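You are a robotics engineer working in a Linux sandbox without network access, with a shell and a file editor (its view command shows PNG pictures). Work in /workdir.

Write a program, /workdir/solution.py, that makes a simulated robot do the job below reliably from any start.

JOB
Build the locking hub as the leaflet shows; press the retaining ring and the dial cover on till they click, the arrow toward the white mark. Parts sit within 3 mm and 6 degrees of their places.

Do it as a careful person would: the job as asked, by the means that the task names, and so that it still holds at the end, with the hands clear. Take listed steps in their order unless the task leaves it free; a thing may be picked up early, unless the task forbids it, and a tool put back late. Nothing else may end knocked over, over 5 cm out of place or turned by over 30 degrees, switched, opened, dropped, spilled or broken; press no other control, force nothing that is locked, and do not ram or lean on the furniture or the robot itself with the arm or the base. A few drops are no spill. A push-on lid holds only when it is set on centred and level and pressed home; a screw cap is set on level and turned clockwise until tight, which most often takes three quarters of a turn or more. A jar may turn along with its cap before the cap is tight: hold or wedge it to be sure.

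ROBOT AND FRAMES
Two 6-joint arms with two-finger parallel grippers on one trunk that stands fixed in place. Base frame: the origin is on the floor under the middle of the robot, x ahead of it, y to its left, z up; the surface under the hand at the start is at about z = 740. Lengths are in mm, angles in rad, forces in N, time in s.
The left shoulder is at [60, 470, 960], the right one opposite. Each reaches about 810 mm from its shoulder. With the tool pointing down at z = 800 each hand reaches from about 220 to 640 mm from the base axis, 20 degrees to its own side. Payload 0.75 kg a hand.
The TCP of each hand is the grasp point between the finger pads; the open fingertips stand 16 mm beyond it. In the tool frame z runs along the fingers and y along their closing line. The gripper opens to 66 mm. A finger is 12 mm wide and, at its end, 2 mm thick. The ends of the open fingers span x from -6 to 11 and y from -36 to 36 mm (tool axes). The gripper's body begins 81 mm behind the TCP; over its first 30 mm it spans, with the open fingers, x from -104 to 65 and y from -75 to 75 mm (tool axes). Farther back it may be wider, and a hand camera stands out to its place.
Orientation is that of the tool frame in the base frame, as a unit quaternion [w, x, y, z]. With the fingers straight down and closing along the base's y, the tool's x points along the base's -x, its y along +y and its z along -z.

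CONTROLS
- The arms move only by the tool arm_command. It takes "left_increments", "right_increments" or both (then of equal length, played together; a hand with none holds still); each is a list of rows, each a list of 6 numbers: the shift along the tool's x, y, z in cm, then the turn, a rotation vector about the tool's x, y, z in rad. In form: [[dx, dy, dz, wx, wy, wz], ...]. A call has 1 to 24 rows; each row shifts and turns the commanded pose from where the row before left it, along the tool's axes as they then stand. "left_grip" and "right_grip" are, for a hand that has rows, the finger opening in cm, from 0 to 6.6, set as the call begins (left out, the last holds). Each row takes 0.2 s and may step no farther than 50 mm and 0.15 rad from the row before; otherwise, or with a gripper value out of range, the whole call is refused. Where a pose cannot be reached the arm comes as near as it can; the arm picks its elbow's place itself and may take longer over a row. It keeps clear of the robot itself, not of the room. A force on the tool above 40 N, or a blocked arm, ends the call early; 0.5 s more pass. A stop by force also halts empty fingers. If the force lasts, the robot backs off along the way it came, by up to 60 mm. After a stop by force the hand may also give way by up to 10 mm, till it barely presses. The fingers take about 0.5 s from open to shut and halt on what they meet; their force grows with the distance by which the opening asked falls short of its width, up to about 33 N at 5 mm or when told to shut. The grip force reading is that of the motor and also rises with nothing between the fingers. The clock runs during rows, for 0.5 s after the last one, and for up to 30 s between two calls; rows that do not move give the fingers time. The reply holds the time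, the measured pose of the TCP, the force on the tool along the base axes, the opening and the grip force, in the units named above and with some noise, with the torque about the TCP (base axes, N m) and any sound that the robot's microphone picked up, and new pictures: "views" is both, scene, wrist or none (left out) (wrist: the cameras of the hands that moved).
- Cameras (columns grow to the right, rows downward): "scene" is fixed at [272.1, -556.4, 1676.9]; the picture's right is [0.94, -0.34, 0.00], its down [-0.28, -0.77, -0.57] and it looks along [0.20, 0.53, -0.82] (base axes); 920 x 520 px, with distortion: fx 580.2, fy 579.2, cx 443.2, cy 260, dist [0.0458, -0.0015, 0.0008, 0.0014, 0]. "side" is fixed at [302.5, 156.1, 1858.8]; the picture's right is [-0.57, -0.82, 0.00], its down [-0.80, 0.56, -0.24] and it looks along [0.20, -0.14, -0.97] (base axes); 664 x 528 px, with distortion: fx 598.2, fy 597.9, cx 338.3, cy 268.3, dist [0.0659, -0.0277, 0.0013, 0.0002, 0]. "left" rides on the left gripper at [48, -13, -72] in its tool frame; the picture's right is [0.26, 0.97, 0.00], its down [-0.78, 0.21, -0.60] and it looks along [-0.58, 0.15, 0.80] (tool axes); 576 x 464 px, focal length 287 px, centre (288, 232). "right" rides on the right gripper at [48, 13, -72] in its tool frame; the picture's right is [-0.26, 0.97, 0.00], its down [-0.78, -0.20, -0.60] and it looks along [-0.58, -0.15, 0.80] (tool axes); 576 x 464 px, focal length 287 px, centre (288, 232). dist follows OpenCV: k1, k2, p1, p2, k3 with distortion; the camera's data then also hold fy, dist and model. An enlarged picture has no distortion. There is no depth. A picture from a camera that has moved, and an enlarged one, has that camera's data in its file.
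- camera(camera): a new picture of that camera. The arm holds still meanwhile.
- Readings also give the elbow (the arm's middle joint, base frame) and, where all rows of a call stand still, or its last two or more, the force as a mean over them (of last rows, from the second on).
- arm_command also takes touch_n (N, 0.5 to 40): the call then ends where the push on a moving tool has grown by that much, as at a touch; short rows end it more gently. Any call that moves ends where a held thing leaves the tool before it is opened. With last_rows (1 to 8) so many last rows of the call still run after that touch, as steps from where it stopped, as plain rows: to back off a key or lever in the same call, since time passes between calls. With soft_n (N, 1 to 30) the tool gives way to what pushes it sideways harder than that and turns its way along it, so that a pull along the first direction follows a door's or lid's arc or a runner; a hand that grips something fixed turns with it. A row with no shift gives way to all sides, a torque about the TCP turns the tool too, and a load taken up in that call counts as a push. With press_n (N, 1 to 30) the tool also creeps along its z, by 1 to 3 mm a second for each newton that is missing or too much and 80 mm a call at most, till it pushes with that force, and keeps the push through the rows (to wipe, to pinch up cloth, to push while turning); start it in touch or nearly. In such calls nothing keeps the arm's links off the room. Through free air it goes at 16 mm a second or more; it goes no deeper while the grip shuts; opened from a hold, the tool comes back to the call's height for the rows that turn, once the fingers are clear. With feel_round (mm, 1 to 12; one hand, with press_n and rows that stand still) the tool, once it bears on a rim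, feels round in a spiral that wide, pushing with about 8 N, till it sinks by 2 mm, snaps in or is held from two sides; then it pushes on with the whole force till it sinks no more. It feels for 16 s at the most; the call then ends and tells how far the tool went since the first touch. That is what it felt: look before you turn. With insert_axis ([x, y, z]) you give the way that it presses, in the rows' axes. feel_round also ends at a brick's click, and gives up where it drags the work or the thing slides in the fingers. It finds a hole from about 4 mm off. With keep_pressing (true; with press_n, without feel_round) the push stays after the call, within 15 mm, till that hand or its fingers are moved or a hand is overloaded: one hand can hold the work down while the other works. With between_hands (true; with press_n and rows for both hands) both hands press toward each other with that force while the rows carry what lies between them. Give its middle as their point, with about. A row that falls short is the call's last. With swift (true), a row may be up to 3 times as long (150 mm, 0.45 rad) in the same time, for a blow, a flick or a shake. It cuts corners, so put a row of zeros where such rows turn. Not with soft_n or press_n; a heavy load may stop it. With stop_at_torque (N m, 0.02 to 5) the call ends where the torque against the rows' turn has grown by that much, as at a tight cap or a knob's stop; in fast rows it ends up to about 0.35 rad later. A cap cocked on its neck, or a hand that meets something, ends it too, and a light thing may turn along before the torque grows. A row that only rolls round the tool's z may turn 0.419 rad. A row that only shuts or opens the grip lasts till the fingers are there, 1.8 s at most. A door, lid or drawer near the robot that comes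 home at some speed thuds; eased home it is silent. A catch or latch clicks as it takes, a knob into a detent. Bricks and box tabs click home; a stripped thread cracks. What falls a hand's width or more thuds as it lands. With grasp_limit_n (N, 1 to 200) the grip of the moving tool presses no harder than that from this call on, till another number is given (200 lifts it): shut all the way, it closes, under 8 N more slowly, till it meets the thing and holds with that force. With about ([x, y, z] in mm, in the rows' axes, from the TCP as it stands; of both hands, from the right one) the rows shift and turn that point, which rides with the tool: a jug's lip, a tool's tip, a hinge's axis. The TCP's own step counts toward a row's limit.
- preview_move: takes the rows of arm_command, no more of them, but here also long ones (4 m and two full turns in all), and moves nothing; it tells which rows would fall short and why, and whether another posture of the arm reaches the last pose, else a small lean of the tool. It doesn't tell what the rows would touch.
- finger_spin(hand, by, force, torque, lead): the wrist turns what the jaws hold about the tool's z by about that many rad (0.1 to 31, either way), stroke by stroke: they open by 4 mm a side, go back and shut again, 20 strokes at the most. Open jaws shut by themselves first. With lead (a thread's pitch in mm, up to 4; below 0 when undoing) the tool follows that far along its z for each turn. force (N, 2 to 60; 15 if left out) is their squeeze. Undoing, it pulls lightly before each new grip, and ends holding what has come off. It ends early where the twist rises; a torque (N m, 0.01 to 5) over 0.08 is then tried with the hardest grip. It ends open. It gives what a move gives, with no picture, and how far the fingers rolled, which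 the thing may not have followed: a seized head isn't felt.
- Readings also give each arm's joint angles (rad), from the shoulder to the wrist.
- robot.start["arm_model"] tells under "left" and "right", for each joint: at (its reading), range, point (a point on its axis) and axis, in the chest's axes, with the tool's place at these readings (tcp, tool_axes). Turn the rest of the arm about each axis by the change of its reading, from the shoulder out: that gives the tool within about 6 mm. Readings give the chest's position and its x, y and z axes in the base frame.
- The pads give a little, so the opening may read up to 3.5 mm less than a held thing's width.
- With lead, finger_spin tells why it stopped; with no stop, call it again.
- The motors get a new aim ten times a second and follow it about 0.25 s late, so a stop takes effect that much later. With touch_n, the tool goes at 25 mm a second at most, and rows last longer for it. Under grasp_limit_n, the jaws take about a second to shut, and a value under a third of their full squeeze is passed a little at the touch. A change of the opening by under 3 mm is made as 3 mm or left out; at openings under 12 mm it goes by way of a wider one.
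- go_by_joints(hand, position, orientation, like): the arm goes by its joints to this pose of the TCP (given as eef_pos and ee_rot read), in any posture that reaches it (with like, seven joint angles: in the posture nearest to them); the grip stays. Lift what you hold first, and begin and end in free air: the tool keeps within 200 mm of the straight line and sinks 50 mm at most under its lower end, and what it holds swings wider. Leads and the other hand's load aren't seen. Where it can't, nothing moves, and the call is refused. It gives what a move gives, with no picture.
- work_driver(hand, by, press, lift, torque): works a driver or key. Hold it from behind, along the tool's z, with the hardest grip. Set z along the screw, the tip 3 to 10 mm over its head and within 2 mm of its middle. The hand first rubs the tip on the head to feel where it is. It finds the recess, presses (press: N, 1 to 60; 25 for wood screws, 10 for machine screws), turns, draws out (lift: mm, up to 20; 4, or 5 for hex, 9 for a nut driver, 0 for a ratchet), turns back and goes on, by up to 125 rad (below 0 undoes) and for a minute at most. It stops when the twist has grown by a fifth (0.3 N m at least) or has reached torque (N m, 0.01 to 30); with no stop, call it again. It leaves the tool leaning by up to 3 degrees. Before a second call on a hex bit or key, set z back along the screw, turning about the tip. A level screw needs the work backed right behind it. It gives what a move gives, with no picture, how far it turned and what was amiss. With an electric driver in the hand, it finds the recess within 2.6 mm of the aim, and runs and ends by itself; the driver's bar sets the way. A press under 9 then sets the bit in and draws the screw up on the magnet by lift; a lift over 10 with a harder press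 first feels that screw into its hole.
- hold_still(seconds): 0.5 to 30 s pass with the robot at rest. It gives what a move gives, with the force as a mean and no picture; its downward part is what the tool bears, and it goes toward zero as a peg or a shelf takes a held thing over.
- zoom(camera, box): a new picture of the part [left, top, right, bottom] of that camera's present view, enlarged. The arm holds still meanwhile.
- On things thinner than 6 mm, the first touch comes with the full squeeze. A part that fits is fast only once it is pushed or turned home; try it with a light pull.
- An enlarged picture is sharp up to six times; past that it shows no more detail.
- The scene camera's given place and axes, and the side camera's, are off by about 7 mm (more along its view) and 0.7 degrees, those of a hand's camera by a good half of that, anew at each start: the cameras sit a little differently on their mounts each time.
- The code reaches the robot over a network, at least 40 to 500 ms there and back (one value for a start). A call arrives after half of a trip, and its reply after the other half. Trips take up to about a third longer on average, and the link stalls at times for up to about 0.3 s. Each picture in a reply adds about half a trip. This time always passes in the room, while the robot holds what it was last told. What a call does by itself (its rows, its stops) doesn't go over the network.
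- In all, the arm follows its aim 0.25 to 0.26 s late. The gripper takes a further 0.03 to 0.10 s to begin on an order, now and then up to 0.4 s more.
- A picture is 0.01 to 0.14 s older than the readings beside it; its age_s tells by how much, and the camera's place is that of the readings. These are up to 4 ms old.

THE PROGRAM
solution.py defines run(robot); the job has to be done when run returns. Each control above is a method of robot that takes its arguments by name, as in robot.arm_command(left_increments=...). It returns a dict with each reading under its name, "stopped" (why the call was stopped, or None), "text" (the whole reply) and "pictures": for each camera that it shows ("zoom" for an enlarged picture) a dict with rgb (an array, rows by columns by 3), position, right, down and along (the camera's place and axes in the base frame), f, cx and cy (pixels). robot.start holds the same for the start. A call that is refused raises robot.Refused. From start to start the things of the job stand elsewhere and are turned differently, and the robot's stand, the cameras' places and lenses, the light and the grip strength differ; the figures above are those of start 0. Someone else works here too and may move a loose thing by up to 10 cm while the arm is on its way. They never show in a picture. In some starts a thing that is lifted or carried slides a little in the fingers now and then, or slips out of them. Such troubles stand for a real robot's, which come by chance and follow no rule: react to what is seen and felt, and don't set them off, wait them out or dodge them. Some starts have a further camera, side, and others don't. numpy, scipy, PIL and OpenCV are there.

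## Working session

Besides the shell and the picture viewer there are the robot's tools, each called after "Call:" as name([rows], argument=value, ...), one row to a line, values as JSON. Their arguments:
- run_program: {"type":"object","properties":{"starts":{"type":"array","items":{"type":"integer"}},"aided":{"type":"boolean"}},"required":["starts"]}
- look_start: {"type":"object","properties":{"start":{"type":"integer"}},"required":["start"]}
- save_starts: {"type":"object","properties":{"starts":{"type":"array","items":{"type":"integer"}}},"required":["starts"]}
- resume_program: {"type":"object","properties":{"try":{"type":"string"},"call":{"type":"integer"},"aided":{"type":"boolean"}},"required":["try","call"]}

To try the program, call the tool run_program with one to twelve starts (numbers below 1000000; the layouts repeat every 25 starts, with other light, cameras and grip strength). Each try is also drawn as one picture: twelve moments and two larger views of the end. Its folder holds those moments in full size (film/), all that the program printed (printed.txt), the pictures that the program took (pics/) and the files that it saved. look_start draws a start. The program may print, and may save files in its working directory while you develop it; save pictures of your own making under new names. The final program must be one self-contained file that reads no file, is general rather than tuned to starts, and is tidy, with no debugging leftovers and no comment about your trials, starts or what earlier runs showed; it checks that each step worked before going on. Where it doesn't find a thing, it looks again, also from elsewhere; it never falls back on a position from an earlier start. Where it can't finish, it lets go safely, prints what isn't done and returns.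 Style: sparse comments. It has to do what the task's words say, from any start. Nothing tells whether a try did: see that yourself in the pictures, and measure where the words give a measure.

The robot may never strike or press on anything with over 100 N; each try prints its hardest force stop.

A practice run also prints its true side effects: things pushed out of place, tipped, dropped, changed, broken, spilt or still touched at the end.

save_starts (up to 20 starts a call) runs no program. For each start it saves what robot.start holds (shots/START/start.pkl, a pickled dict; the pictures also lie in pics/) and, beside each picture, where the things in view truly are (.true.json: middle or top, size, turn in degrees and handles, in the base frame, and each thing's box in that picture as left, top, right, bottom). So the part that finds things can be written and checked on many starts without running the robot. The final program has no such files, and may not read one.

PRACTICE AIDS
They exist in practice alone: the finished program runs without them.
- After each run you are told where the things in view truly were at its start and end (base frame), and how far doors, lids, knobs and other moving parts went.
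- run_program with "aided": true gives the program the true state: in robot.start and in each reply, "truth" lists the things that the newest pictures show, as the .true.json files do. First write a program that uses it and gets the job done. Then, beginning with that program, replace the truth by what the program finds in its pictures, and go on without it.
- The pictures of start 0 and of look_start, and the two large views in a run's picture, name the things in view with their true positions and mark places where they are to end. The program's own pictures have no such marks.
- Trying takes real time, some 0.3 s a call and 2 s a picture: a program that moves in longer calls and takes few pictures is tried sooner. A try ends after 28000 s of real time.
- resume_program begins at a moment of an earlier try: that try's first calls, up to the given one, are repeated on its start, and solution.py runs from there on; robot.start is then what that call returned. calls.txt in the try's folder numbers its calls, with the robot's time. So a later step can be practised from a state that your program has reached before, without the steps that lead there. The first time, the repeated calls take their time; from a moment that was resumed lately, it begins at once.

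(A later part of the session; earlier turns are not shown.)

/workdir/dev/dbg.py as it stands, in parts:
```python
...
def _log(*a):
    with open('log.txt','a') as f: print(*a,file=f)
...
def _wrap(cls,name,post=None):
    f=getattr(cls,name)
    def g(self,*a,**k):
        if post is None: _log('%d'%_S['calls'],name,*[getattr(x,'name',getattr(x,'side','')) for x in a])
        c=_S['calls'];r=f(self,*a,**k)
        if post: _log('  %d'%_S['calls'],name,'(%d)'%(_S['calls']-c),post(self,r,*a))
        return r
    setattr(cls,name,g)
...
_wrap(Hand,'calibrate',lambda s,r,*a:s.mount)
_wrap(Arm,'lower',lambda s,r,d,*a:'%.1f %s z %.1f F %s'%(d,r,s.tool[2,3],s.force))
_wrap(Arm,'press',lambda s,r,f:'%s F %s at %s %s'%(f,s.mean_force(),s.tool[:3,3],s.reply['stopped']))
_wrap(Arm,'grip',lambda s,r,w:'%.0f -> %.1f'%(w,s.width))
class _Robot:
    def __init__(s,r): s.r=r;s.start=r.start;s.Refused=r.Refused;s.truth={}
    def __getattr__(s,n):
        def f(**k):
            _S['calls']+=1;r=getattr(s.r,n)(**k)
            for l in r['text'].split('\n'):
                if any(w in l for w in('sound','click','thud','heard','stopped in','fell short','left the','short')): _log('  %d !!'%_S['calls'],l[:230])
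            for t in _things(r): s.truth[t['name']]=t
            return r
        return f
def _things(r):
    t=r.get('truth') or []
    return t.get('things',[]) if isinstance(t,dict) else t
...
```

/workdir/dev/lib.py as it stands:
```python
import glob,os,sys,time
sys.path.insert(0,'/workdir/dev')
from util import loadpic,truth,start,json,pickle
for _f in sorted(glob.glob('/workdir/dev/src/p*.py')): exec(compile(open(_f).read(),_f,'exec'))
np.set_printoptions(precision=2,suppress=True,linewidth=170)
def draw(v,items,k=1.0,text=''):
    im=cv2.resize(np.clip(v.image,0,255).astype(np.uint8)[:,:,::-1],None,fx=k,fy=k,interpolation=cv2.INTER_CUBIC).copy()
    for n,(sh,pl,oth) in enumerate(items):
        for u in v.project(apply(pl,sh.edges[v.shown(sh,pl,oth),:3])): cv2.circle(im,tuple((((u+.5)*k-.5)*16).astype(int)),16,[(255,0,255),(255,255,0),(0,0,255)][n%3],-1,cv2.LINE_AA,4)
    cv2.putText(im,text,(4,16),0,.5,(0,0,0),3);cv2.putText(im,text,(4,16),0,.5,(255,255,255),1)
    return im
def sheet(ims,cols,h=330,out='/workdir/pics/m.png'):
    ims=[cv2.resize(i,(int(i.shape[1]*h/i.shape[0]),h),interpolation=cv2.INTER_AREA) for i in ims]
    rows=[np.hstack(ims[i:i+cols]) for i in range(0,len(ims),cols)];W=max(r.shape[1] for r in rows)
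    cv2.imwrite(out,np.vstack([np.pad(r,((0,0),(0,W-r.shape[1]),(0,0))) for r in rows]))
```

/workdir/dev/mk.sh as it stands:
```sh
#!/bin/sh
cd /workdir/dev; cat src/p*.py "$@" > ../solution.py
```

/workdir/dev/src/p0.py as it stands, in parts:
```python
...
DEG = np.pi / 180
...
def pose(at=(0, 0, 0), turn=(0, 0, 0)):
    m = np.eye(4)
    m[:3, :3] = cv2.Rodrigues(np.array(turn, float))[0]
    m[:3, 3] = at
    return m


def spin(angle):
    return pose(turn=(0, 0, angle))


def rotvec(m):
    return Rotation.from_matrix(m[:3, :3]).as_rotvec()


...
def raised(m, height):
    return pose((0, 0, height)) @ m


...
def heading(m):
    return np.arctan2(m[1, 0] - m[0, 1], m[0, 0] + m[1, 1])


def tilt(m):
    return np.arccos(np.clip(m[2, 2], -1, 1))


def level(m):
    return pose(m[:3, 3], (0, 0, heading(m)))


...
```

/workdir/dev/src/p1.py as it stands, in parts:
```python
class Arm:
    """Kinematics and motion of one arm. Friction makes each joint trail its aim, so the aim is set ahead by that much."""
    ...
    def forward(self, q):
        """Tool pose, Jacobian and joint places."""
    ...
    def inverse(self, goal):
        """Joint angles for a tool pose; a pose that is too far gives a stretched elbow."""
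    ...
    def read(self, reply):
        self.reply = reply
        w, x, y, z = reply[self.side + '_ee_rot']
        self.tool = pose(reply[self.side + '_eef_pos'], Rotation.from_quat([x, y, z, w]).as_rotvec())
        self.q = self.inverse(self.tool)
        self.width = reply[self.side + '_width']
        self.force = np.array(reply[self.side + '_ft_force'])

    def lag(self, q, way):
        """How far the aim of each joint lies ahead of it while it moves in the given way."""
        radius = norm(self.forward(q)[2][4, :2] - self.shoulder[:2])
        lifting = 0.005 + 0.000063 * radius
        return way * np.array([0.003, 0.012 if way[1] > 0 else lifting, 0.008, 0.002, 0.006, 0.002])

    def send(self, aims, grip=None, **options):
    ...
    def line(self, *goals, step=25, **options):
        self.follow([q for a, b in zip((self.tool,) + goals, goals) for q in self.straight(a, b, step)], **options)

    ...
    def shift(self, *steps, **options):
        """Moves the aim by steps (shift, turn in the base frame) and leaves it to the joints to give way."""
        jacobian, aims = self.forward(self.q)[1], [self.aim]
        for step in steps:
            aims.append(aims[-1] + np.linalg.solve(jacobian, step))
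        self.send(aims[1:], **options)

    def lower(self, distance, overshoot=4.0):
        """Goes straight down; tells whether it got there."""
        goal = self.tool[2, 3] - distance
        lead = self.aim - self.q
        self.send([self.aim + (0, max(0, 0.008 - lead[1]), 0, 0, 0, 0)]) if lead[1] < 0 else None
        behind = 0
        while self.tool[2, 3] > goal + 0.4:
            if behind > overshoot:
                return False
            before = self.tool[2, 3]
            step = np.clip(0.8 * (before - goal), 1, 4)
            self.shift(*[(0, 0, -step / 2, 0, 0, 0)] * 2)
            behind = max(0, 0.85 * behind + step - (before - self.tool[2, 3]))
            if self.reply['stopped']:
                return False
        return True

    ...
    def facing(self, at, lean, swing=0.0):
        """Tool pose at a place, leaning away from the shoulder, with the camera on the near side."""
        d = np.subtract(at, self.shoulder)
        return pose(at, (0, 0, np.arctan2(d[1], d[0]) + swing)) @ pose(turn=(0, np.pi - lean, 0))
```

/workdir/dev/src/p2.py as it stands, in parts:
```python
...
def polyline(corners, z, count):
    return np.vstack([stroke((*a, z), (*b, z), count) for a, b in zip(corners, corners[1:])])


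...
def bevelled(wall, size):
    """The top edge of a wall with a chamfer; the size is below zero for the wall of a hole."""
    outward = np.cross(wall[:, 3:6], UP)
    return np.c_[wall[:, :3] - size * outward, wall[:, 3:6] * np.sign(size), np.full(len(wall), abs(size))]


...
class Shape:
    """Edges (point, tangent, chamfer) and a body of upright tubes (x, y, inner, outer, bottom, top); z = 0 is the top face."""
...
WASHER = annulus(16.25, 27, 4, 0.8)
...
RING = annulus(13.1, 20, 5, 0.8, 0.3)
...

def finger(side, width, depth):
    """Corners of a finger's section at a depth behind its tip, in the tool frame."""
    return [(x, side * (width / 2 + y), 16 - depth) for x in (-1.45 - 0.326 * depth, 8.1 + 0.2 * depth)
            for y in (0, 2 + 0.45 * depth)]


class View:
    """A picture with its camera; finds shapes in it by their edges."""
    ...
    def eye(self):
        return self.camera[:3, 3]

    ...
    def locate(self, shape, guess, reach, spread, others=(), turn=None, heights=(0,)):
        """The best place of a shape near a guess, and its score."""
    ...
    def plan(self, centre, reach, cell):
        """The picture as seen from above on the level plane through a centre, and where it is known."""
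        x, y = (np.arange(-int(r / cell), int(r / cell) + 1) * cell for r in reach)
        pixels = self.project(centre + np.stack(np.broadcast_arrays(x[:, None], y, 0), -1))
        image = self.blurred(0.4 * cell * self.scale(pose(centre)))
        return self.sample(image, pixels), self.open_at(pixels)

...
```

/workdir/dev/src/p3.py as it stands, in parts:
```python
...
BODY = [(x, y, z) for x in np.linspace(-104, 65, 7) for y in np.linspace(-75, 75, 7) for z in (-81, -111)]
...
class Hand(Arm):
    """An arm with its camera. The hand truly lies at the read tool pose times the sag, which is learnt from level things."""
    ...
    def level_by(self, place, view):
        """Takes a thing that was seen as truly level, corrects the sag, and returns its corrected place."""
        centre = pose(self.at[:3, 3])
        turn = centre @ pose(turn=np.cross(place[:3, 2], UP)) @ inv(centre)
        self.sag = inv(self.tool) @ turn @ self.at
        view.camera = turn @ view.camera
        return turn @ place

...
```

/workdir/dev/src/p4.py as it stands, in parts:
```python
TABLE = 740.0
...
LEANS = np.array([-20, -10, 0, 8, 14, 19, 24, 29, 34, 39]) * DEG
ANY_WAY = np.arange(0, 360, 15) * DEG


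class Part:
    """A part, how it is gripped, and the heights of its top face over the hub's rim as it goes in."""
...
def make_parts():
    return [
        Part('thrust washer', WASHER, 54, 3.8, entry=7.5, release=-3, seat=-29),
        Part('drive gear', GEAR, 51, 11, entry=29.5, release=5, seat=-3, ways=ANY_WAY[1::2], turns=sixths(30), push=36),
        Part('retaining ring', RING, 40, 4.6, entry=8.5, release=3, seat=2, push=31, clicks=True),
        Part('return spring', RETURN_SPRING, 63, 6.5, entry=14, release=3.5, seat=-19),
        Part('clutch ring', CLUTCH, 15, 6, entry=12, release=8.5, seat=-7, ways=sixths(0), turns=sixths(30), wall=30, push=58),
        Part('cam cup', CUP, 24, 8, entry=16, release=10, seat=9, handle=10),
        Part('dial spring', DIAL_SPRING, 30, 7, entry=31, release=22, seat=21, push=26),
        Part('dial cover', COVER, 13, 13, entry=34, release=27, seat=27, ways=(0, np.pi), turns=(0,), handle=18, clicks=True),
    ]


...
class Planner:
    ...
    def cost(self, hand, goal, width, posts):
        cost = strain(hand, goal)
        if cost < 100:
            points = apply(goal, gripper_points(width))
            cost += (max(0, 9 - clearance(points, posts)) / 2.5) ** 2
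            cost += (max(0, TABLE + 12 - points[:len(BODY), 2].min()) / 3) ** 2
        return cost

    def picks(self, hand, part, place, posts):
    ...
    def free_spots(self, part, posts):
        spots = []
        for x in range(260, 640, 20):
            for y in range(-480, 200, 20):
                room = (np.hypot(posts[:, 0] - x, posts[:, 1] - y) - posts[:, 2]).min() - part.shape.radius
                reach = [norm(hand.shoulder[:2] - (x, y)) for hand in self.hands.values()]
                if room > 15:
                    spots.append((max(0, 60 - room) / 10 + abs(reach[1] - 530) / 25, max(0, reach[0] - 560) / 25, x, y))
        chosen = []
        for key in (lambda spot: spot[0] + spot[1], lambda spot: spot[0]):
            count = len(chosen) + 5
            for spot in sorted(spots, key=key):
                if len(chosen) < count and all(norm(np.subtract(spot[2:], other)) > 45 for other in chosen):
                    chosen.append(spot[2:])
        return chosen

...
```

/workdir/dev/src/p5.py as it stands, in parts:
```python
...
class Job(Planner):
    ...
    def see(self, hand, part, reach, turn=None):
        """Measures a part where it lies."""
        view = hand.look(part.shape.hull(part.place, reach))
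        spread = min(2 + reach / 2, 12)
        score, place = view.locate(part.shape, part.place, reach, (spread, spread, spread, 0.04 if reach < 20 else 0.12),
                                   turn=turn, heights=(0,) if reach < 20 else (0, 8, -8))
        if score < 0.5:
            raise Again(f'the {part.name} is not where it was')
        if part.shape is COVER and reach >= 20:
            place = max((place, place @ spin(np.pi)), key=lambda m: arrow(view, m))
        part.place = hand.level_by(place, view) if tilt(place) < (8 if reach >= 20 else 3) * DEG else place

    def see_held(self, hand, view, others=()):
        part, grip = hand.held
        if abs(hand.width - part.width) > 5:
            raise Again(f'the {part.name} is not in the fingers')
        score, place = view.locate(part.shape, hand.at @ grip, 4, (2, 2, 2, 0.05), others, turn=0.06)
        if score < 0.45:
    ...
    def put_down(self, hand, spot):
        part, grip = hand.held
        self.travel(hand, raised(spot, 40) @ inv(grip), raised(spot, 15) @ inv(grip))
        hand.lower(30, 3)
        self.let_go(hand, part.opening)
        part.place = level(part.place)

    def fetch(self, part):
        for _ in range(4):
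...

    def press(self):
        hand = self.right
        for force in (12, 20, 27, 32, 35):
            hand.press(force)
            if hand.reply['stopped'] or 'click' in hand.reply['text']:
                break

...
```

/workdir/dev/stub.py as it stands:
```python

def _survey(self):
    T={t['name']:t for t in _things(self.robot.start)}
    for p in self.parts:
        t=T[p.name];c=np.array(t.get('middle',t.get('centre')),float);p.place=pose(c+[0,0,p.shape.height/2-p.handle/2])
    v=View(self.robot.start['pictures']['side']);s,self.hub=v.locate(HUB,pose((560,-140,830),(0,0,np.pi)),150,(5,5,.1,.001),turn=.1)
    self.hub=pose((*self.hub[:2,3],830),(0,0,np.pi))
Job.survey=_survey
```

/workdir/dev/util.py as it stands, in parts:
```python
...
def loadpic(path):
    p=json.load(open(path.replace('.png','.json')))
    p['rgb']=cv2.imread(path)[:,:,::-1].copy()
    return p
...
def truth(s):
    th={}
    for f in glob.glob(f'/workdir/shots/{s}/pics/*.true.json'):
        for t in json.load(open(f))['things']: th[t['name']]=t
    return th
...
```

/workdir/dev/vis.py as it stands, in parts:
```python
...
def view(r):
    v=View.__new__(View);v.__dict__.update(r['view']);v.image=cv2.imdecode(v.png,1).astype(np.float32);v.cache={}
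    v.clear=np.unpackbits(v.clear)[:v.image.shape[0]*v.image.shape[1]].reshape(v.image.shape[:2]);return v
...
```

View /workdir/pics/m.png

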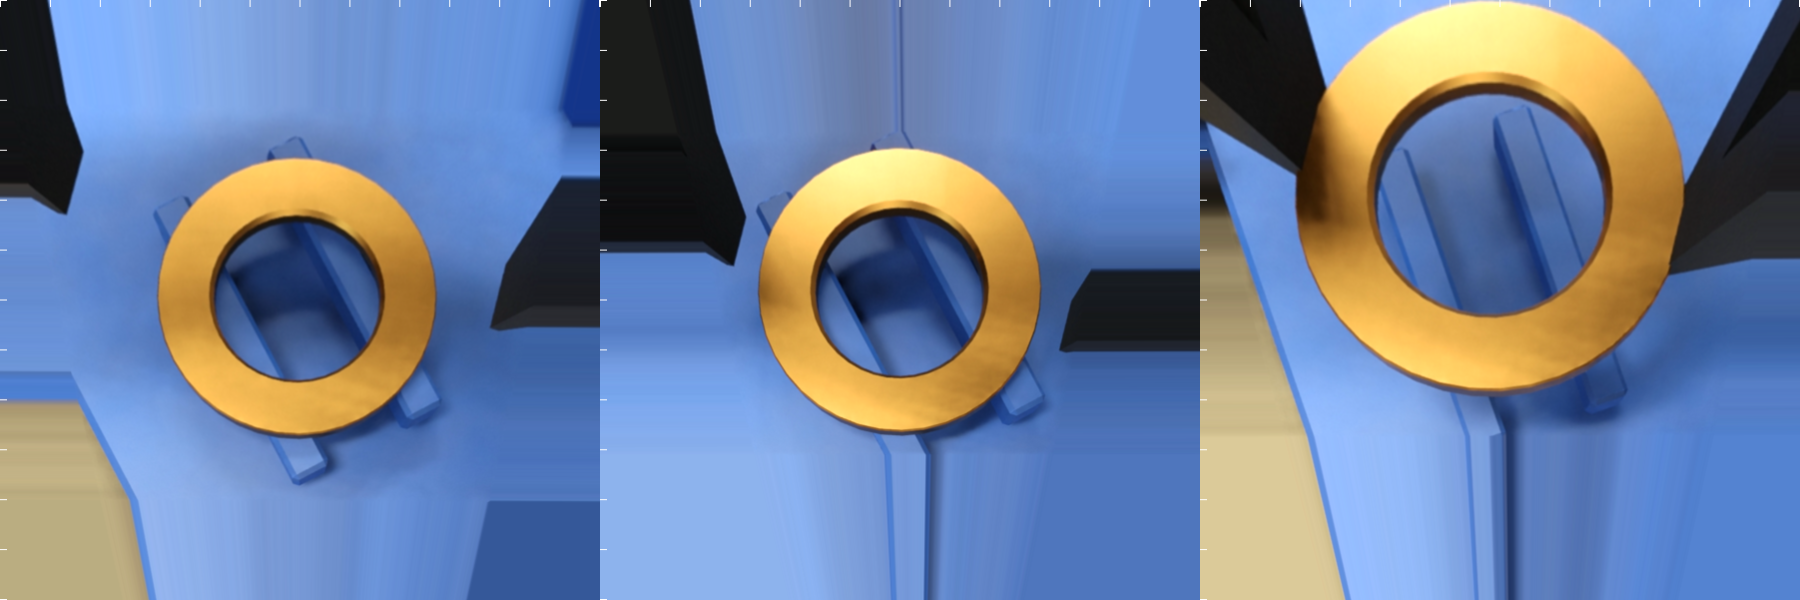

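```bash
cd /workdir/dev; cat util.py | head -40; cat > t3.py <<'EOF'
from lib import *
ims=[]
for n,sh,g in (('089',RING,(577,193,765)),('093',RING,(577,193,765)),('079',WASHER,(539,275,764))):
    v=View(loadpic(f'/workdir/runs/006_start0/pics/{n}_zoom.png'))
    s,m=v.locate(sh,pose(g),40,(12,12,12,.1),heights=(0,8,-8));print(s,m[:3,3])
    c=m[:3,3]-[0,0,sh.height]
    im,kn=v.plan(c,(60,60),.2)
    im=np.ascontiguousarray(np.clip(im[::-1,::-1,::-1]*1.3,0,255).astype(np.uint8))
    for k in range(-60,61,10):
        cv2.line(im,(300+k*5,0),(300+k*5,6),(255,255,255));cv2.line(im,(0,300+k*5),(6,300+k*5),(255,255,255))
    ims.append(im)
sheet(ims,3,600)
EOF
python3 t3.py
```

```text
import numpy as np, cv2, json, pickle, glob
def loadpic(path):
    p=json.load(open(path.replace('.png','.json')))
    p['rgb']=cv2.imread(path)[:,:,::-1].copy()
    return p
def proj(p,X):
    X=np.asarray(X,float)
    R=np.array([p['right'],p['down'],p['along']],float)
    c=(X-np.array(p['position']))@R.T
    x,y=c[...,0]/c[...,2],c[...,1]/c[...,2]
    if p.get('dist') is not None:
        k1,k2,p1,p2,k3=p['dist']; r2=x*x+y*y; g=1+k1*r2+k2*r2*r2+k3*r2**3
        x,y=x*g+2*p1*x*y+p2*(r2+2*x*x),y*g+p1*(r2+2*y*y)+2*p2*x*y
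    return np.stack([p['f']*x+p['cx'],p.get('fy',p['f'])*y+p['cy']],-1)
def ortho(p,z,x0,x1,y0,y1,s):
    xs=np.arange(x1,x0,-s); ys=np.arange(y1,y0,-s)
    X=np.stack(np.broadcast_arrays(xs[:,None],ys[None,:],z),-1)
    uv=proj(p,X).astype(np.float32)
    return cv2.remap(p['rgb'],uv[...,0],uv[...,1],cv2.INTER_LINEAR)
def truth(s):
    th={}
    for f in glob.glob(f'/workdir/shots/{s}/pics/*.true.json'):
        for t in json.load(open(f))['things']: th[t['name']]=t
    return th
def start(s): return pickle.load(open(f'/workdir/shots/{s}/start.pkl','rb'))
0.9018928 [577.98 194.85 765.17]
0.88635594 [580.34 201.08 765.74]
0.91789246 [539.59 274.03 762.09]
```

View /workdir/pics/m.png

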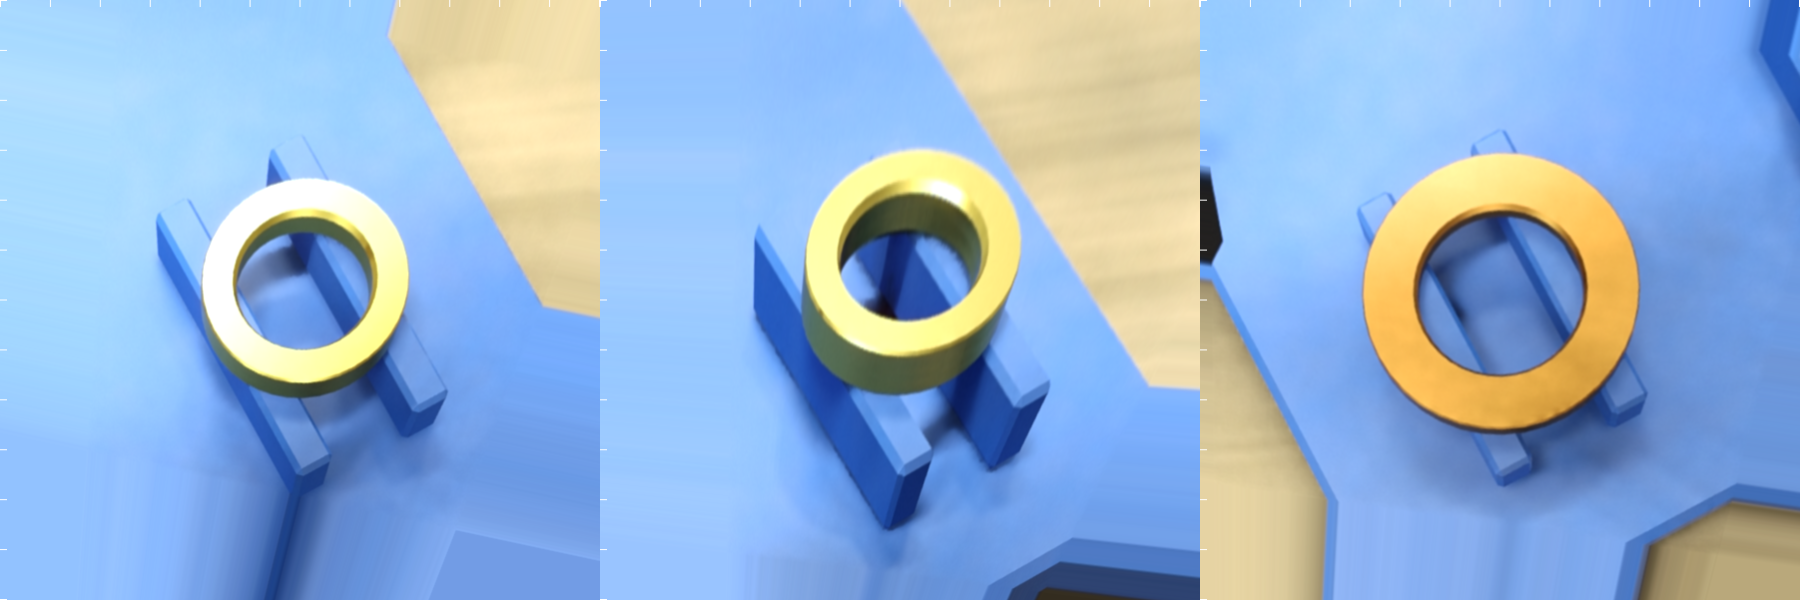

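```bash
cd /workdir/dev
python3 - <<'EOF'
import re
def sub(f,a,b):
    s=open(f).read();assert s.count(a)==1,(f,a,s.count(a));open(f,'w').write(s.replace(a,b))
sub('src/p2.py','''

def finger(side''','''RAILS = Shape([bevelled(polyline([(-30, y - 4), (30, y - 4), (30, y + 4), (-30, y + 4), (-30, y - 4)], 0, 12), 0.8) for y in (-13, 13)],
              [(x, y, 0, 4, -10, 0) for x in range(-26, 27, 13) for y in (-13, 13)], np.pi)


def finger(side''')
s=open('src/p1.py').read()
a=s.index('    def lower(');b=s.index('    def press(')
s=s[:a]+'''    def lower(self, distance, firm=6.0):
        """Goes straight down by the distance, or till it bears on something; tells whether it got there."""
        goal, behind = self.tool[2, 3] - distance, 0
        self.shoulder_down()
        while self.tool[2, 3] > goal + 0.4:
            before = self.tool[2, 3]
            step = np.clip(0.8 * (before - goal), 1.2, 3)
            self.shift(*[(0, 0, -step / 2, 0, 0, 0)] * 2)
            behind = max(0, behind + step - (before - self.tool[2, 3]) - 0.2)
            if self.reply['stopped'] or behind > 4 + firm or behind > 1 and self.force[2] > firm:
                return False
        return True

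    def shoulder_down(self):
        lead = self.aim[1] - self.q[1]
        if lead < 0.005:
            self.send([self.aim + (0, 0.009 - lead, 0, 0, 0, 0)])

'''+s[b:]
open('src/p1.py','w').write(s)
sub('src/p4.py',"ANY_WAY = np.arange(0, 360, 15) * DEG\n","ANY_WAY = np.arange(0, 360, 15) * DEG\nACROSS_RAILS = np.array([-10, 0, 10, 170, 180, 190]) * DEG\nSTAND = 175.0\n")
sub('src/p4.py',"            cost += (max(0, TABLE + 12 - points[:len(BODY), 2].min()) / 3) ** 2\n","            cost += (max(0, TABLE + 12 - points[:len(BODY), 2].min()) / 3) ** 2\n            cost += (max(0, STAND - points[:, 0].min()) / 8) ** 2\n")
sub('src/p4.py',"range(260, 640, 20)","range(300, 640, 20)")
sub('src/p4.py',"WASHER, 54, 3.8","WASHER, 54, 4.0")
sub('src/p4.py',"RING, 40, 4.6","RING, 40, 4.4")
sub('src/p5.py','''        part.place = hand.level_by(place, view) if tilt(place) < (8 if reach >= 20 else 3) * DEG else place
''','''        place = hand.level_by(place, view) if tilt(place) < (8 if reach >= 20 else 3) * DEG else place
        if part.shape in (WASHER, RING) and reach >= 20:
            score, rails = view.locate(RAILS, raised(place, -part.shape.height), 3, (1, 1, 0.5, 0.005), [(part.shape, place)])
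            part.ways = ACROSS_RAILS if score > 0.3 else ANY_WAY
            place = place @ spin(heading(inv(place) @ rails))
        part.place = place
''')
sub('src/p5.py',"        hand.lower(30, 3)\n","        hand.lower(30, 5)\n")
sub('src/p5.py',"        part.place = level(part.place)\n","        part.place = level(part.place)\n        part.ways = ANY_WAY if part.ways is ACROSS_RAILS else part.ways\n")
sub('dbg.py',"            for t in _things(r): s.truth[t['name']]=t\n","""            for t in _things(r):
                o=s.truth.get(t['name']);k=lambda t:(t.get('centre',t.get('middle')),t.get('yaw'),t.get('tilt'))
                if o is None or k(o)!=k(t): _log('      T',t['name'],*k(t)) if o else None
                s.truth[t['name']]=t
""")
sub('dbg.py',"s.Refused=r.Refused;s.truth={}","s.Refused=r.Refused;s.truth={t['name']:t for t in _things(r.start)}")
sub('dbg.py',"_wrap(Arm,'lower',lambda s,r,d,*a:'%.1f %s z %.1f F %s'%(d,r,s.tool[2,3],s.force))\n","""_TR=[]
_sh=Arm.shift
def _shift(s,*st,**k):
    b=s.tool[:3,3].copy();_sh(s,*st,**k);d=s.tool[:3,3]-b;_TR.append('%.1f/%.1f(%.1f,%.0f)'%(-sum(x[2] for x in st),-d[2],norm(d[:2]),s.force[2]))
Arm.shift=_shift
def _low(s,r,d,*a):
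    t=' '.join(_TR);_TR.clear();return '%.1f %s z %.1f %s'%(d,r,s.tool[2,3],t)
_wrap(Arm,'lower',_low)
""")
EOF
./mk.sh dbg.py stub.py
```

```text
(no output)
```

Call:
run_program(starts=[0], aided=true)

```text
start 0: the program ran to its end; ended at 116 s after 85 calls; force stops 0; side effects: lh washer is still touched; picture: runs/016_start0/film.png
truly, at the start (base frame, mm): thrust washer middle [539.0, 275.0, 762.0], turned -65.0 degrees; drive gear middle [576.0, 364.0, 759.0], turned -170.0 degrees; return spring middle [374.0, -4.0, 747.0], turned -129.0 degrees; dial spring middle [412.0, -87.0, 746.0], turned -127.0 degrees; clutch ring middle [498.0, -266.0, 746.0], turned 100.0 degrees; cam cup middle [380.0, -301.0, 753.0], turned -125.0 degrees; retaining ring middle [577.0, 193.0, 762.0], turned -65.0 degrees; dial cover middle [651.0, -325.0, 766.0], turned -162.0 degrees
truly, at the end (base frame, mm): thrust washer middle [557.0, -53.0, 824.0], turned -172.0 degrees; drive gear middle [576.0, 364.0, 759.0], turned -170.0 degrees; return spring middle [374.0, -4.0, 747.0], turned -129.0 degrees; dial spring middle [412.0, -87.0, 746.0], turned -127.0 degrees; clutch ring middle [498.0, -266.0, 746.0], turned 100.0 degrees; cam cup middle [380.0, -301.0, 753.0], turned -125.0 degrees; retaining ring middle [577.0, 193.0, 762.0], turned -65.0 degrees; dial cover middle [651.0, -325.0, 766.0], turned -162.0 degrees; leaflet middle [864.0, -50.0, 873.0], turned -90.0 degrees; parts board middle [608.0, 257.0, 750.0], turned -65.0 degrees
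self.watch()
  File "solution.py", line 1007, in g
    c=_S['calls'];r=f(self,*a,**k)
                    ~^^^^^^^^^^^^^
  File "solution.py", line 889, in watch
    self.see_held(hand, view, [(HUB, self.hub)])
    ~~~~~~~~~~~~~^^^^^^^^^^^^^^^^^^^^^^^^^^^^^^^
  File "solution.py", line 831, in see_held
    raise Again(f'the {part.name} has slipped')
<run_path>.Again: the thrust washer has slipped
```

```bash
cd /workdir; cat $(ls -d runs/* | tail -1)/log.txt
```

```text
   v0 HUB r150 0.83 [557.3 -51.3 830. ] d [-2.7 88.7  0. ] tilt [-0.  0.] yaw -179.4 0.1s
2 find_hub
  4 calibrate (0) [-1.1  -0.01  3.75]
   v1 HUB r60 0.85 [560.9 -47.4 827.3] d [ 3.5  3.9 -2.7] tilt [-0.9 -0.1] yaw -180.0 0.2s
  4 plan (0) left lean 0 q [-0.39 -0.56  1.07  0.    1.06 -0.12] spot [340. 120.]
  8 grip (1) 66 -> 66.0
  9 calibrate (0) [ 1.62 -1.18  0.33]
   v2 WASHER r50 0.90 [538.4 272.1 762.5] d [-0.6 -2.9 -1.5] tilt [-0.2  2.5] yaw 0.0 0.1s
   v3 RAILS r3 0.52 [535.  274.9 758.3] d [-2.9 -1.3  0.1] tilt [0.1 0.1] yaw 26.1 0.2s
  9 plan (0) left lean 0 q [-0.38 -0.56  1.09 -0.    1.05 -0.66] spot [300.  80.]
9 pick left thrust washer 
  11 grip (1) 66 -> 66.0
   v4 WASHER r12 0.90 [537.4 275.3 763.8] d [-0.6 -1.   1.6] tilt [2.  0.9] yaw 26.1 0.1s
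  16 align (4) [-0.9  0.3  3.6]
   v5 WASHER r5 0.90 [539.2 275.5 763.9] d [ 0.3 -0.5  0.2] tilt [ 0.5 -0.3] yaw 26.1 0.0s
  17 align (0) [-0.4 -0.3  0.8]
  22 lower (5) 8.2 True z 774.9 3.0/1.3(0.7,2) 3.0/0.5(1.3,3) 3.0/2.7(0.1,2) 3.0/2.6(0.4,2) 1.2/2.1(0.3,3)
   v6 WASHER r4 0.89 [539.4 275.4 764.1] d [ 0.1 -0.   0.3] tilt [0.1 0. ] yaw 26.1 0.0s
      T thrust washer [540.0, 274.0, 762.0] -65.0 0
  24 grip (1) 0 -> 51.4
      T thrust washer [539.0, 273.0, 793.0] -64.0 0
   v7 WASHER r4 0.90 [539.4 273.9 795.4] d [-0.2 -0.4  0.5] tilt [0.3 0. ] yaw 26.4 0.1s
26 put_down left 
      T thrust washer [302.0, 82.0, 752.0] -136.0 2
      T thrust washer [302.0, 82.0, 749.0] -136.0 2
      T thrust washer [301.0, 83.0, 746.0] -136.0 2
      T thrust washer [301.0, 83.0, 745.0] -136.0 2
  30 lower (3) 30.0 False z 759.9 3.0/3.5(0.4,2) 3.0/3.4(1.4,3) 3.0/0.5(0.4,7)
      T thrust washer [301.0, 83.0, 742.0] -136.0 0
  31 grip (1) 66 -> 65.0
  32 plan (0) right lean 24 q [ 1.18 -0.51  1.08 -0.1   0.59  0.2 ] spot None
  36 grip (1) 66 -> 66.0
   v8 WASHER r50 0.89 [299.6  87.4 741.7] d [-0.7  6.2 -7.9] tilt [ 0.2 -0.1] yaw -45.1 0.1s
   v9 RAILS r3 0.20 [303.2  90.6 737.2] d [ 3.3  3.4 -0.4] tilt [ 0.1 -0. ] yaw -1.3 0.2s
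  37 plan (0) right lean 24 q [ 1.15 -0.47  1.04  0.1   0.59 -0.22] spot None
37 pick right thrust washer 
  39 grip (1) 66 -> 66.0
   v10 WASHER r12 0.87 [298.9  87.1 742.6] d [-1.1 -0.1  1. ] tilt [-0.1  0.6] yaw -1.3 0.1s
  43 align (3) [-0.3 -0.3  0.2]
   v11 WASHER r5 0.85 [298.6  87.5 742.9] d [-0.2  0.   0.3] tilt [-0.  -0.2] yaw -1.3 0.0s
  44 align (0) [-0.5 -0.3 -2.6]
  49 lower (5) 11.6 False z 758.8 3.0/2.4(1.4,3) 3.0/2.9(0.7,2) 3.0/2.9(0.1,3) 2.7/1.3(0.3,4) 1.7/0.1(0.1,8)
   v12 WASHER r4 0.83 [298.6  87.6 743. ] d [0.  0.2 0.1] tilt [ 0.3 -0. ] yaw -1.3 0.1s
  51 lower (1) 1.9 False z 758.8 1.5/-0.0(0.1,10)
      T thrust washer [303.0, 84.0, 742.0] -137.0 0
  52 grip (1) 0 -> 52.6
      T thrust washer [300.0, 85.0, 772.0] -137.0 0
   v13 WASHER r4 0.89 [297.7  88.9 773. ] d [-0.8 -0.2  0.2] tilt [-0.3  0.3] yaw -1.5 0.1s
54 insert thrust washer
      T thrust washer [554.0, -48.0, 860.0] -164.0 1
   v14 WASHER r4 0.87 [553.5 -44.8 861.2] d [-0.2  0.4  0.1] tilt [0.4 0.5] yaw -29.7 0.0s
   v15 STUDDED_HUB r12 0.91 [559.3 -46.7 827.6] d [0.1 0.8 0.8] tilt [-0.2  0. ] yaw -179.6 0.2s
  56 watch (1) [ 5.7 -1.9 33.7] tilt [-0.6 -0.5] yaw 149.9
      T thrust washer [562.0, -52.0, 842.0] -164.0 1
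      T thrust washer [562.0, -52.0, 838.0] -164.0 1
      T thrust washer [561.0, -52.0, 837.0] -164.0 1
      T thrust washer [560.0, -51.0, 837.0] -165.0 1
  60 align (4) [-0.   0.9  3.2]
   v16 WASHER r4 0.80 [559.1 -47.8 837.5] d [ 0.  -0.4 -0.3] tilt [ 0.1 -0.3] yaw -29.6 0.0s
   v17 STUDDED_HUB r12 0.88 [558.8 -46.6 827.3] d [-0.3  0.  -0.3] tilt [-0.   0.1] yaw -179.6 0.1s
  61 watch (1) [-0.3  1.2 10.3] tilt [-0.1  0.4] yaw 150.0
      T thrust washer [562.0, -52.0, 839.0] -165.0 1
      T thrust washer [561.0, -53.0, 836.0] -165.0 1
      T thrust washer [559.0, -50.0, 834.0] -165.0 0
      T thrust washer [558.0, -50.0, 837.0] -164.0 0
      T thrust washer [559.0, -52.0, 834.0] -164.0 1
      T thrust washer [559.0, -53.0, 836.0] -164.0 0
  67 align (6) [0.4 2.6 4. ]
      T thrust washer [559.0, -53.0, 835.0] -164.0 0
   v18 WASHER r4 0.77 [558.  -49.  836.2] d [-0.4  0.3 -0.5] tilt [0.3 0.2] yaw -29.5 0.0s
   v19 STUDDED_HUB r12 0.86 [558.8 -46.6 827.3] d [-0.1 -0.   0.1] tilt [ 0. -0.] yaw -179.6 0.1s
  68 watch (1) [0.8 2.4 8.9] tilt [-0.3 -0.2] yaw 150.0
      T thrust washer [559.0, -50.0, 838.0] -165.0 0
      T thrust washer [559.0, -50.0, 837.0] -165.0 0
      T thrust washer [559.0, -50.0, 835.0] -165.0 0
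      T thrust washer [559.0, -50.0, 834.0] -164.0 0
      T thrust washer [560.0, -51.0, 834.0] -164.0 0
      T thrust washer [561.0, -49.0, 839.0] -165.0 1
      T thrust washer [560.0, -50.0, 835.0] -165.0 0
      T thrust washer [557.0, -52.0, 827.0] -164.0 1
      T thrust washer [557.0, -54.0, 829.0] -166.0 13
  79 align (11) [3.6 3.5 8.7]
      T thrust washer [557.0, -54.0, 828.0] -167.0 17
      T thrust washer [556.0, -54.0, 826.0] -169.0 27
      T thrust washer [557.0, -53.0, 825.0] -171.0 33
      T thrust washer [557.0, -53.0, 824.0] -171.0 34
      T thrust washer [557.0, -53.0, 824.0] -172.0 35
  84 lower (5) 5.8 True z 840.8 3.0/1.0(0.1,2) 3.0/2.5(0.4,3) 1.9/1.3(0.7,4) 1.2/0.6(0.5,3) 1.2/0.2(0.1,4)
   v20 WASHER r4 0.40 [557.4 -47.7 818.5] d [ 1.2  1.3 -6.1] tilt [-2.5 -6.3] yaw -29.8 0.1s
Traceback (most recent call last):
  File "solution.py", line 1046, in run
    try: _run(_Robot(robot))
         ~~~~^^^^^^^^^^^^^^^
  File "solution.py", line 986, in run
    Job(robot).build()
    ~~~~~~~~~~~~~~~~^^
  File "solution.py", line 962, in build
    self.insert(part)
    ~~~~~~~~~~~^^^^^^
  File "solution.py", line 1007, in g
    c=_S['calls'];r=f(self,*a,**k)
                    ~^^^^^^^^^^^^^
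  File "solution.py", line 910, in insert
    now = self.watch()
  File "solution.py", line 1007, in g
    c=_S['calls'];r=f(self,*a,**k)
                    ~^^^^^^^^^^^^^
  File "solution.py", line 889, in watch
    self.see_held(hand, view, [(HUB, self.hub)])
    ~~~~~~~~~~~~~^^^^^^^^^^^^^^^^^^^^^^^^^^^^^^^
  File "solution.py", line 831, in see_held
    raise Again(f'the {part.name} has slipped')
<run_path>.Again: the thrust washer has slipped
```

```bash
cd /workdir/dev; cat > e9.py <<'EOF'

BACK=np.array([0.014,0.055,0.030,0.012,0.024,0.012])
def settle(h,aim,rise=6):
    top=h.inverse(raised(h.forward(aim)[0],rise))
    way=np.where(aim-top<-0.001,-1,1);way[:3]=1
    h.send([top-way*BACK]*2+[top-way*BACK/3,top]+[top+(aim-top)*k/3 for k in (1,2,3)])
    return way
def run(robot):
    np.set_printoptions(precision=1,suppress=True,linewidth=170)
    out=open('log.txt','w');rng=np.random.default_rng(1)
    h=Hand(robot,'left');h.line(h.facing(h.shoulder + (230, -47, 30), 0))
    h=Hand(robot,'right')
    for x,y,z,l,sw in [(560,-50,885,24,0),(560,-50,885,30,0),(560,-250,885,8,0),(560,-150,885,19,.3),(380,-300,820,0,0),(300,80,800,24,0),(650,-325,840,24,-.3),(450,-500,800,0,0)]:
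        g=h.facing((x,y,z),l*DEG,sw)
        h.line(raised(h.tool,max(0,930-h.tool[2,3])),raised(g,930-z),raised(g,20))
        print(x,y,l,h.inverse(g).round(2).tolist(),file=out)
        c,s=np.cos(h.q[0]),np.sin(h.q[0]);R=np.array([[c,s,0],[-s,c,0],[0,0,1]])
        for rep in range(2):
            g=pose(rng.normal(size=3)*1.5)@g
            E=[]
            if rep==0:
                qg=h.inverse(g);way=np.where(qg-h.inverse(raised(g,6))<-.001,-1,1);way[:3]=1
                aim=qg+h.lag(qg,way)
            else: aim=keep+h.inverse(g)-qk
            for k in range(3):
                settle(h,aim);E.append(R@(h.tool[:3,3]-g[:3,3]));keep,qk=aim,h.q;aim=aim+h.inverse(g)-h.q
            D=[]
            for k in range(4):
                h.shift(*[(0,0,-2,0,0,0)]*2);D.append(R@(h.tool[:3,3]-g[:3,3]))
            print('  ',*E,'|',*D,'rot',rotvec(inv(g)@h.tool)*1000,file=out)
EOF
./mk.sh e9.py
```

```text
(no output)
```

Call:
run_program(starts=[0])

```text
start 0: the program ran to its end; ended at 210 s after 123 calls; force stops 0; side effects: none; picture: runs/017_start0/film.png
truly, at the start (base frame, mm): thrust washer middle [539.0, 275.0, 762.0], turned -65.0 degrees; drive gear middle [576.0, 364.0, 759.0], turned -170.0 degrees; return spring middle [374.0, -4.0, 747.0], turned -129.0 degrees; dial spring middle [412.0, -87.0, 746.0], turned -127.0 degrees; clutch ring middle [498.0, -266.0, 746.0], turned 100.0 degrees; cam cup middle [380.0, -301.0, 753.0], turned -125.0 degrees; retaining ring middle [577.0, 193.0, 762.0], turned -65.0 degrees; dial cover middle [651.0, -325.0, 766.0], turned -162.0 degrees
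truly, at the end (base frame, mm): thrust washer middle [539.0, 275.0, 762.0], turned -65.0 degrees; drive gear middle [576.0, 364.0, 759.0], turned -170.0 degrees; return spring middle [374.0, -4.0, 747.0], turned -129.0 degrees; dial spring middle [412.0, -87.0, 746.0], turned -127.0 degrees; clutch ring middle [498.0, -266.0, 746.0], turned 100.0 degrees; cam cup middle [380.0, -301.0, 753.0], turned -125.0 degrees; retaining ring middle [577.0, 193.0, 762.0], turned -65.0 degrees; dial cover middle [651.0, -325.0, 766.0], turned -162.0 degrees; parts board middle [608.0, 257.0, 750.0], turned -65.0 degrees
```

```bash
cd /workdir; cat $(ls -d runs/* | tail -1)/log.txt
```

```text
560 -50 24 [0.7, -0.47, 0.56, -0.0, 1.05, -0.0]
   [-0.9  2.1 -3.4] [ 0.1 -2.5 -2.8] [ 0.8  1.9 -0.3] | [-0.3  1.7 -5.1] [-0.6  1.9 -8.6] [ 0.7  1.8 -9.6] [ -0.1   1.9 -14. ] rot [-4.6 -0.7 -3.9]
   [-1.6 -1.2 -4.3] [-0.1  0.1  7.6] [ 0.9  2.5 -0.3] | [ 0.8  2.9 -4.6] [ 1.3  2.9 -7.7] [  1.1   2.8 -11.3] [  1.    3.  -15.2] rot [-1.9 -4.4  2. ]
560 -50 30 [0.7, -0.56, 0.77, -0.0, 0.83, -0.0]
   [-1.   0.9 -8. ] [-0.9  0.   0.1] [ 0.2 -0.7 -0.1] | [-0.2 -0.7 -4.2] [ -0.6  -0.5 -10.7] [  0.6  -0.4 -11.7] [  0.3  -0.4 -15.8] rot [ 3.8 -2.5 -2.1]
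   [-0.9  0.6  1. ] [ 0.3 -0.1  0. ] [ 0.5 -0.9 -0.6] | [ 0.4 -0.7 -5.4] [-0.2 -0.6 -9.4] [ -0.1  -0.3 -11.6] [ -0.1  -0.1 -17.8] rot [-2.4  5.6  2.2]
560 -250 8 [0.41, -0.72, 0.99, -0.0, 1.16, -0.0]
   [-1.  -2.1 -0.5] [ 2.4  2.4 -1.3] [-0.4 -0.7  1. ] | [-1.2 -0.6 -3.4] [-1.7 -0.5 -7.7] [ -1.1  -0.3 -11.5] [ -1.   -0.3 -15.9] rot [ 3.7 -2.8  4.7]
   [-1.3 -0.2 -1. ] [ 0.3 -0.4 -1.4] [-0.6 -0.2  0.6] | [-0.2  1.3 -3. ] [-0.5  1.7 -8.2] [ -0.4   1.7 -11.1] [  0.1   1.8 -14.1] rot [ 3.7 -2.8  4.7]
560 -150 19 [0.53, -0.66, 0.91, 0.13, 1.01, -0.39]
   [-0.  -1.2 -0. ] [ 2.   1.3 -0.5] [-1.4 -0.5 -1.1] | [-1.5 -0.4 -3.7] [-1.  -0.  -7.4] [ -0.7   0.2 -12. ] [ -0.9   0.1 -15.9] rot [ 1.3 -0.   0.9]
   [ 0.7 -0.6  0.7] [-0.7  0.8  0.4] [-0.1  1.3  0.8] | [-0.3  1.3 -4.1] [ 0.   1.2 -8.3] [  0.6   1.2 -11.9] [  0.4   1.3 -15.9] rot [ 1.3 -0.   0.9]
380 -300 0 [0.49, -1.07, 1.84, 0.0, 0.8, 0.0]
   [-0.5  2.6 -1.6] [-1.5 -0.1 -0.3] [ 0.6 -0.8  0.8] | [ 0.6 -0.7 -2.6] [ 1.  -0.8 -7.5] [  1.7  -1.1 -11.3] [  2.1  -0.8 -14.9] rot [ 2.9 -3.4 -6.7]
   [1.2 0.4 0.5] [-0.7 -0.3 -1.2] [-0.3  0.7  0.1] | [ 0.1  0.9 -2.8] [-0.1  0.6 -6.7] [ -0.1   1.  -11.2] [ -0.    0.8 -15.2] rot [ 2.4  6.8 -6.7]
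300 80 24 [1.16, -0.58, 1.08, 0.0, 0.65, 0.0]
   [-0.3  0.5 -0.6] [-0.5  0.1 -0.4] [-0.4  0.5 -0.8] | [-0.2  0.2 -4.6] [-0.1  0.5 -8. ] [ -0.1   0.4 -12.1] [  0.    0.4 -16.5] rot [2.5 3.6 1.6]
   [0.4 0.6 0.2] [ 1.1 -1.3  1. ] [-0.1  1.3  0.8] | [-0.8  1.4 -3.7] [-0.7  1.4 -9. ] [ -0.5   1.4 -12.2] [ -0.3   1.4 -16.2] rot [-4.8 -3.7  2. ]
650 -325 24 [0.29, -0.6, 0.98, -0.19, 0.8, 0.45]
   [ 0.9  1.6 -0.5] [-1.3 -0.9 -0.8] [ 0.8  0.8 -0.3] | [ 0.9  0.8 -4.4] [ 1.5  1.  -8.2] [  1.7   0.9 -11.3] [  1.2   0.9 -16.1] rot [-0.9  1.7 -3.5]
   [1.6 0.6 0.8] [-1.9 -0.9 -0.4] [ 0.8 -0.6  1.3] | [ 1.2 -0.4 -3. ] [ 0.6 -0.3 -6.6] [  0.3  -0.1 -11.1] [  0.9  -0.  -14.4] rot [-1.6  3.8  2.8]
450 -500 0 [-0.08, -0.95, 1.73, 0.0, 0.8, -0.0]
   [0.8 2.  1. ] [-0.2 -0.3 -0.2] [-0.3  0.1 -1.3] | [-0.3 -0.  -5.8] [-0.3  0.1 -9.7] [ -0.3   0.1 -12.8] [ -0.2   0.  -18.2] rot [-3.8  4.2 -0.5]
   [ 0.7 -0.1  0.7] [ 0.5  0.8 -0.9] [-3.8 -0.7 -1.5] | [-3.7 -0.4 -5.3] [-2.8 -0.4 -8.9] [ -1.8  -0.6 -11.8] [ -2.4  -0.3 -16.4] rot [-1.8  4.1  3.5]
```

```bash
cd /workdir/dev; cat > e9.py <<'EOF'

BACK=np.array([0.014,0.055,0.030,0.012,0.024,0.012])
def run(robot):
    np.set_printoptions(precision=1,suppress=True,linewidth=170)
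    out=open('log.txt','w');rng=np.random.default_rng(1)
    h=Hand(robot,'left');h.line(h.facing(h.shoulder + (230, -47, 30), 0))
    h=Hand(robot,'right')
    g=h.facing((560,-50,885),24*DEG)
    h.line(raised(g,45),raised(g,20))
    c,s=np.cos(h.q[0]),np.sin(h.q[0]);R=np.array([[c,s,0],[-s,c,0],[0,0,1]])
    qg=h.inverse(g);way=np.array([1,1,1,1,-1,1]);aim=qg+h.lag(qg,way)
    def rep(): print('  ',R@(h.tool[:3,3]-g[:3,3]),(h.aim-h.q)*1000,file=out)
    for name,fr in (('fast',[1,1,1/3,0]),('slow',[1,1,.6,.4,.3,.2,.15,.1,.05,0]),('slow+hold',[1,1,1,.6,.4,.3,.2,.15,.1,.05,0,0,0,0,0])):
        print(name,file=out)
        for k in range(6):
            h.send([aim-way*BACK*f for f in fr]);rep()
    print('hold',file=out)
    for k in range(3): h.send([aim]*5);rep()
    for j,d,n in ((0,.001,12),(0,-.001,14),(2,.002,6),(2,-.002,16)):
        print('joint',j,d,file=out)
        for k in range(n):
            h.send([h.aim+np.eye(6)[j]*d]);rep()
EOF
./mk.sh e9.py
```

```text
(no output)
```

Call:
run_program(starts=[0])

```text
start 0: the program ran to its end; ended at 99 s after 71 calls; force stops 0; side effects: none; picture: runs/018_start0/film.png
truly, at the start (base frame, mm): thrust washer middle [539.0, 275.0, 762.0], turned -65.0 degrees; drive gear middle [576.0, 364.0, 759.0], turned -170.0 degrees; return spring middle [374.0, -4.0, 747.0], turned -129.0 degrees; dial spring middle [412.0, -87.0, 746.0], turned -127.0 degrees; clutch ring middle [498.0, -266.0, 746.0], turned 100.0 degrees; cam cup middle [380.0, -301.0, 753.0], turned -125.0 degrees; retaining ring middle [577.0, 193.0, 762.0], turned -65.0 degrees; dial cover middle [651.0, -325.0, 766.0], turned -162.0 degrees
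truly, at the end (base frame, mm): thrust washer middle [539.0, 275.0, 762.0], turned -65.0 degrees; drive gear middle [576.0, 364.0, 759.0], turned -170.0 degrees; return spring middle [374.0, -4.0, 747.0], turned -129.0 degrees; dial spring middle [412.0, -87.0, 746.0], turned -127.0 degrees; clutch ring middle [498.0, -266.0, 746.0], turned 100.0 degrees; cam cup middle [380.0, -301.0, 753.0], turned -125.0 degrees; retaining ring middle [577.0, 193.0, 762.0], turned -65.0 degrees; dial cover middle [651.0, -325.0, 766.0], turned -162.0 degrees; leaflet middle [864.0, -50.0, 873.0], turned -90.0 degrees; parts board middle [608.0, 257.0, 750.0], turned -65.0 degrees
```

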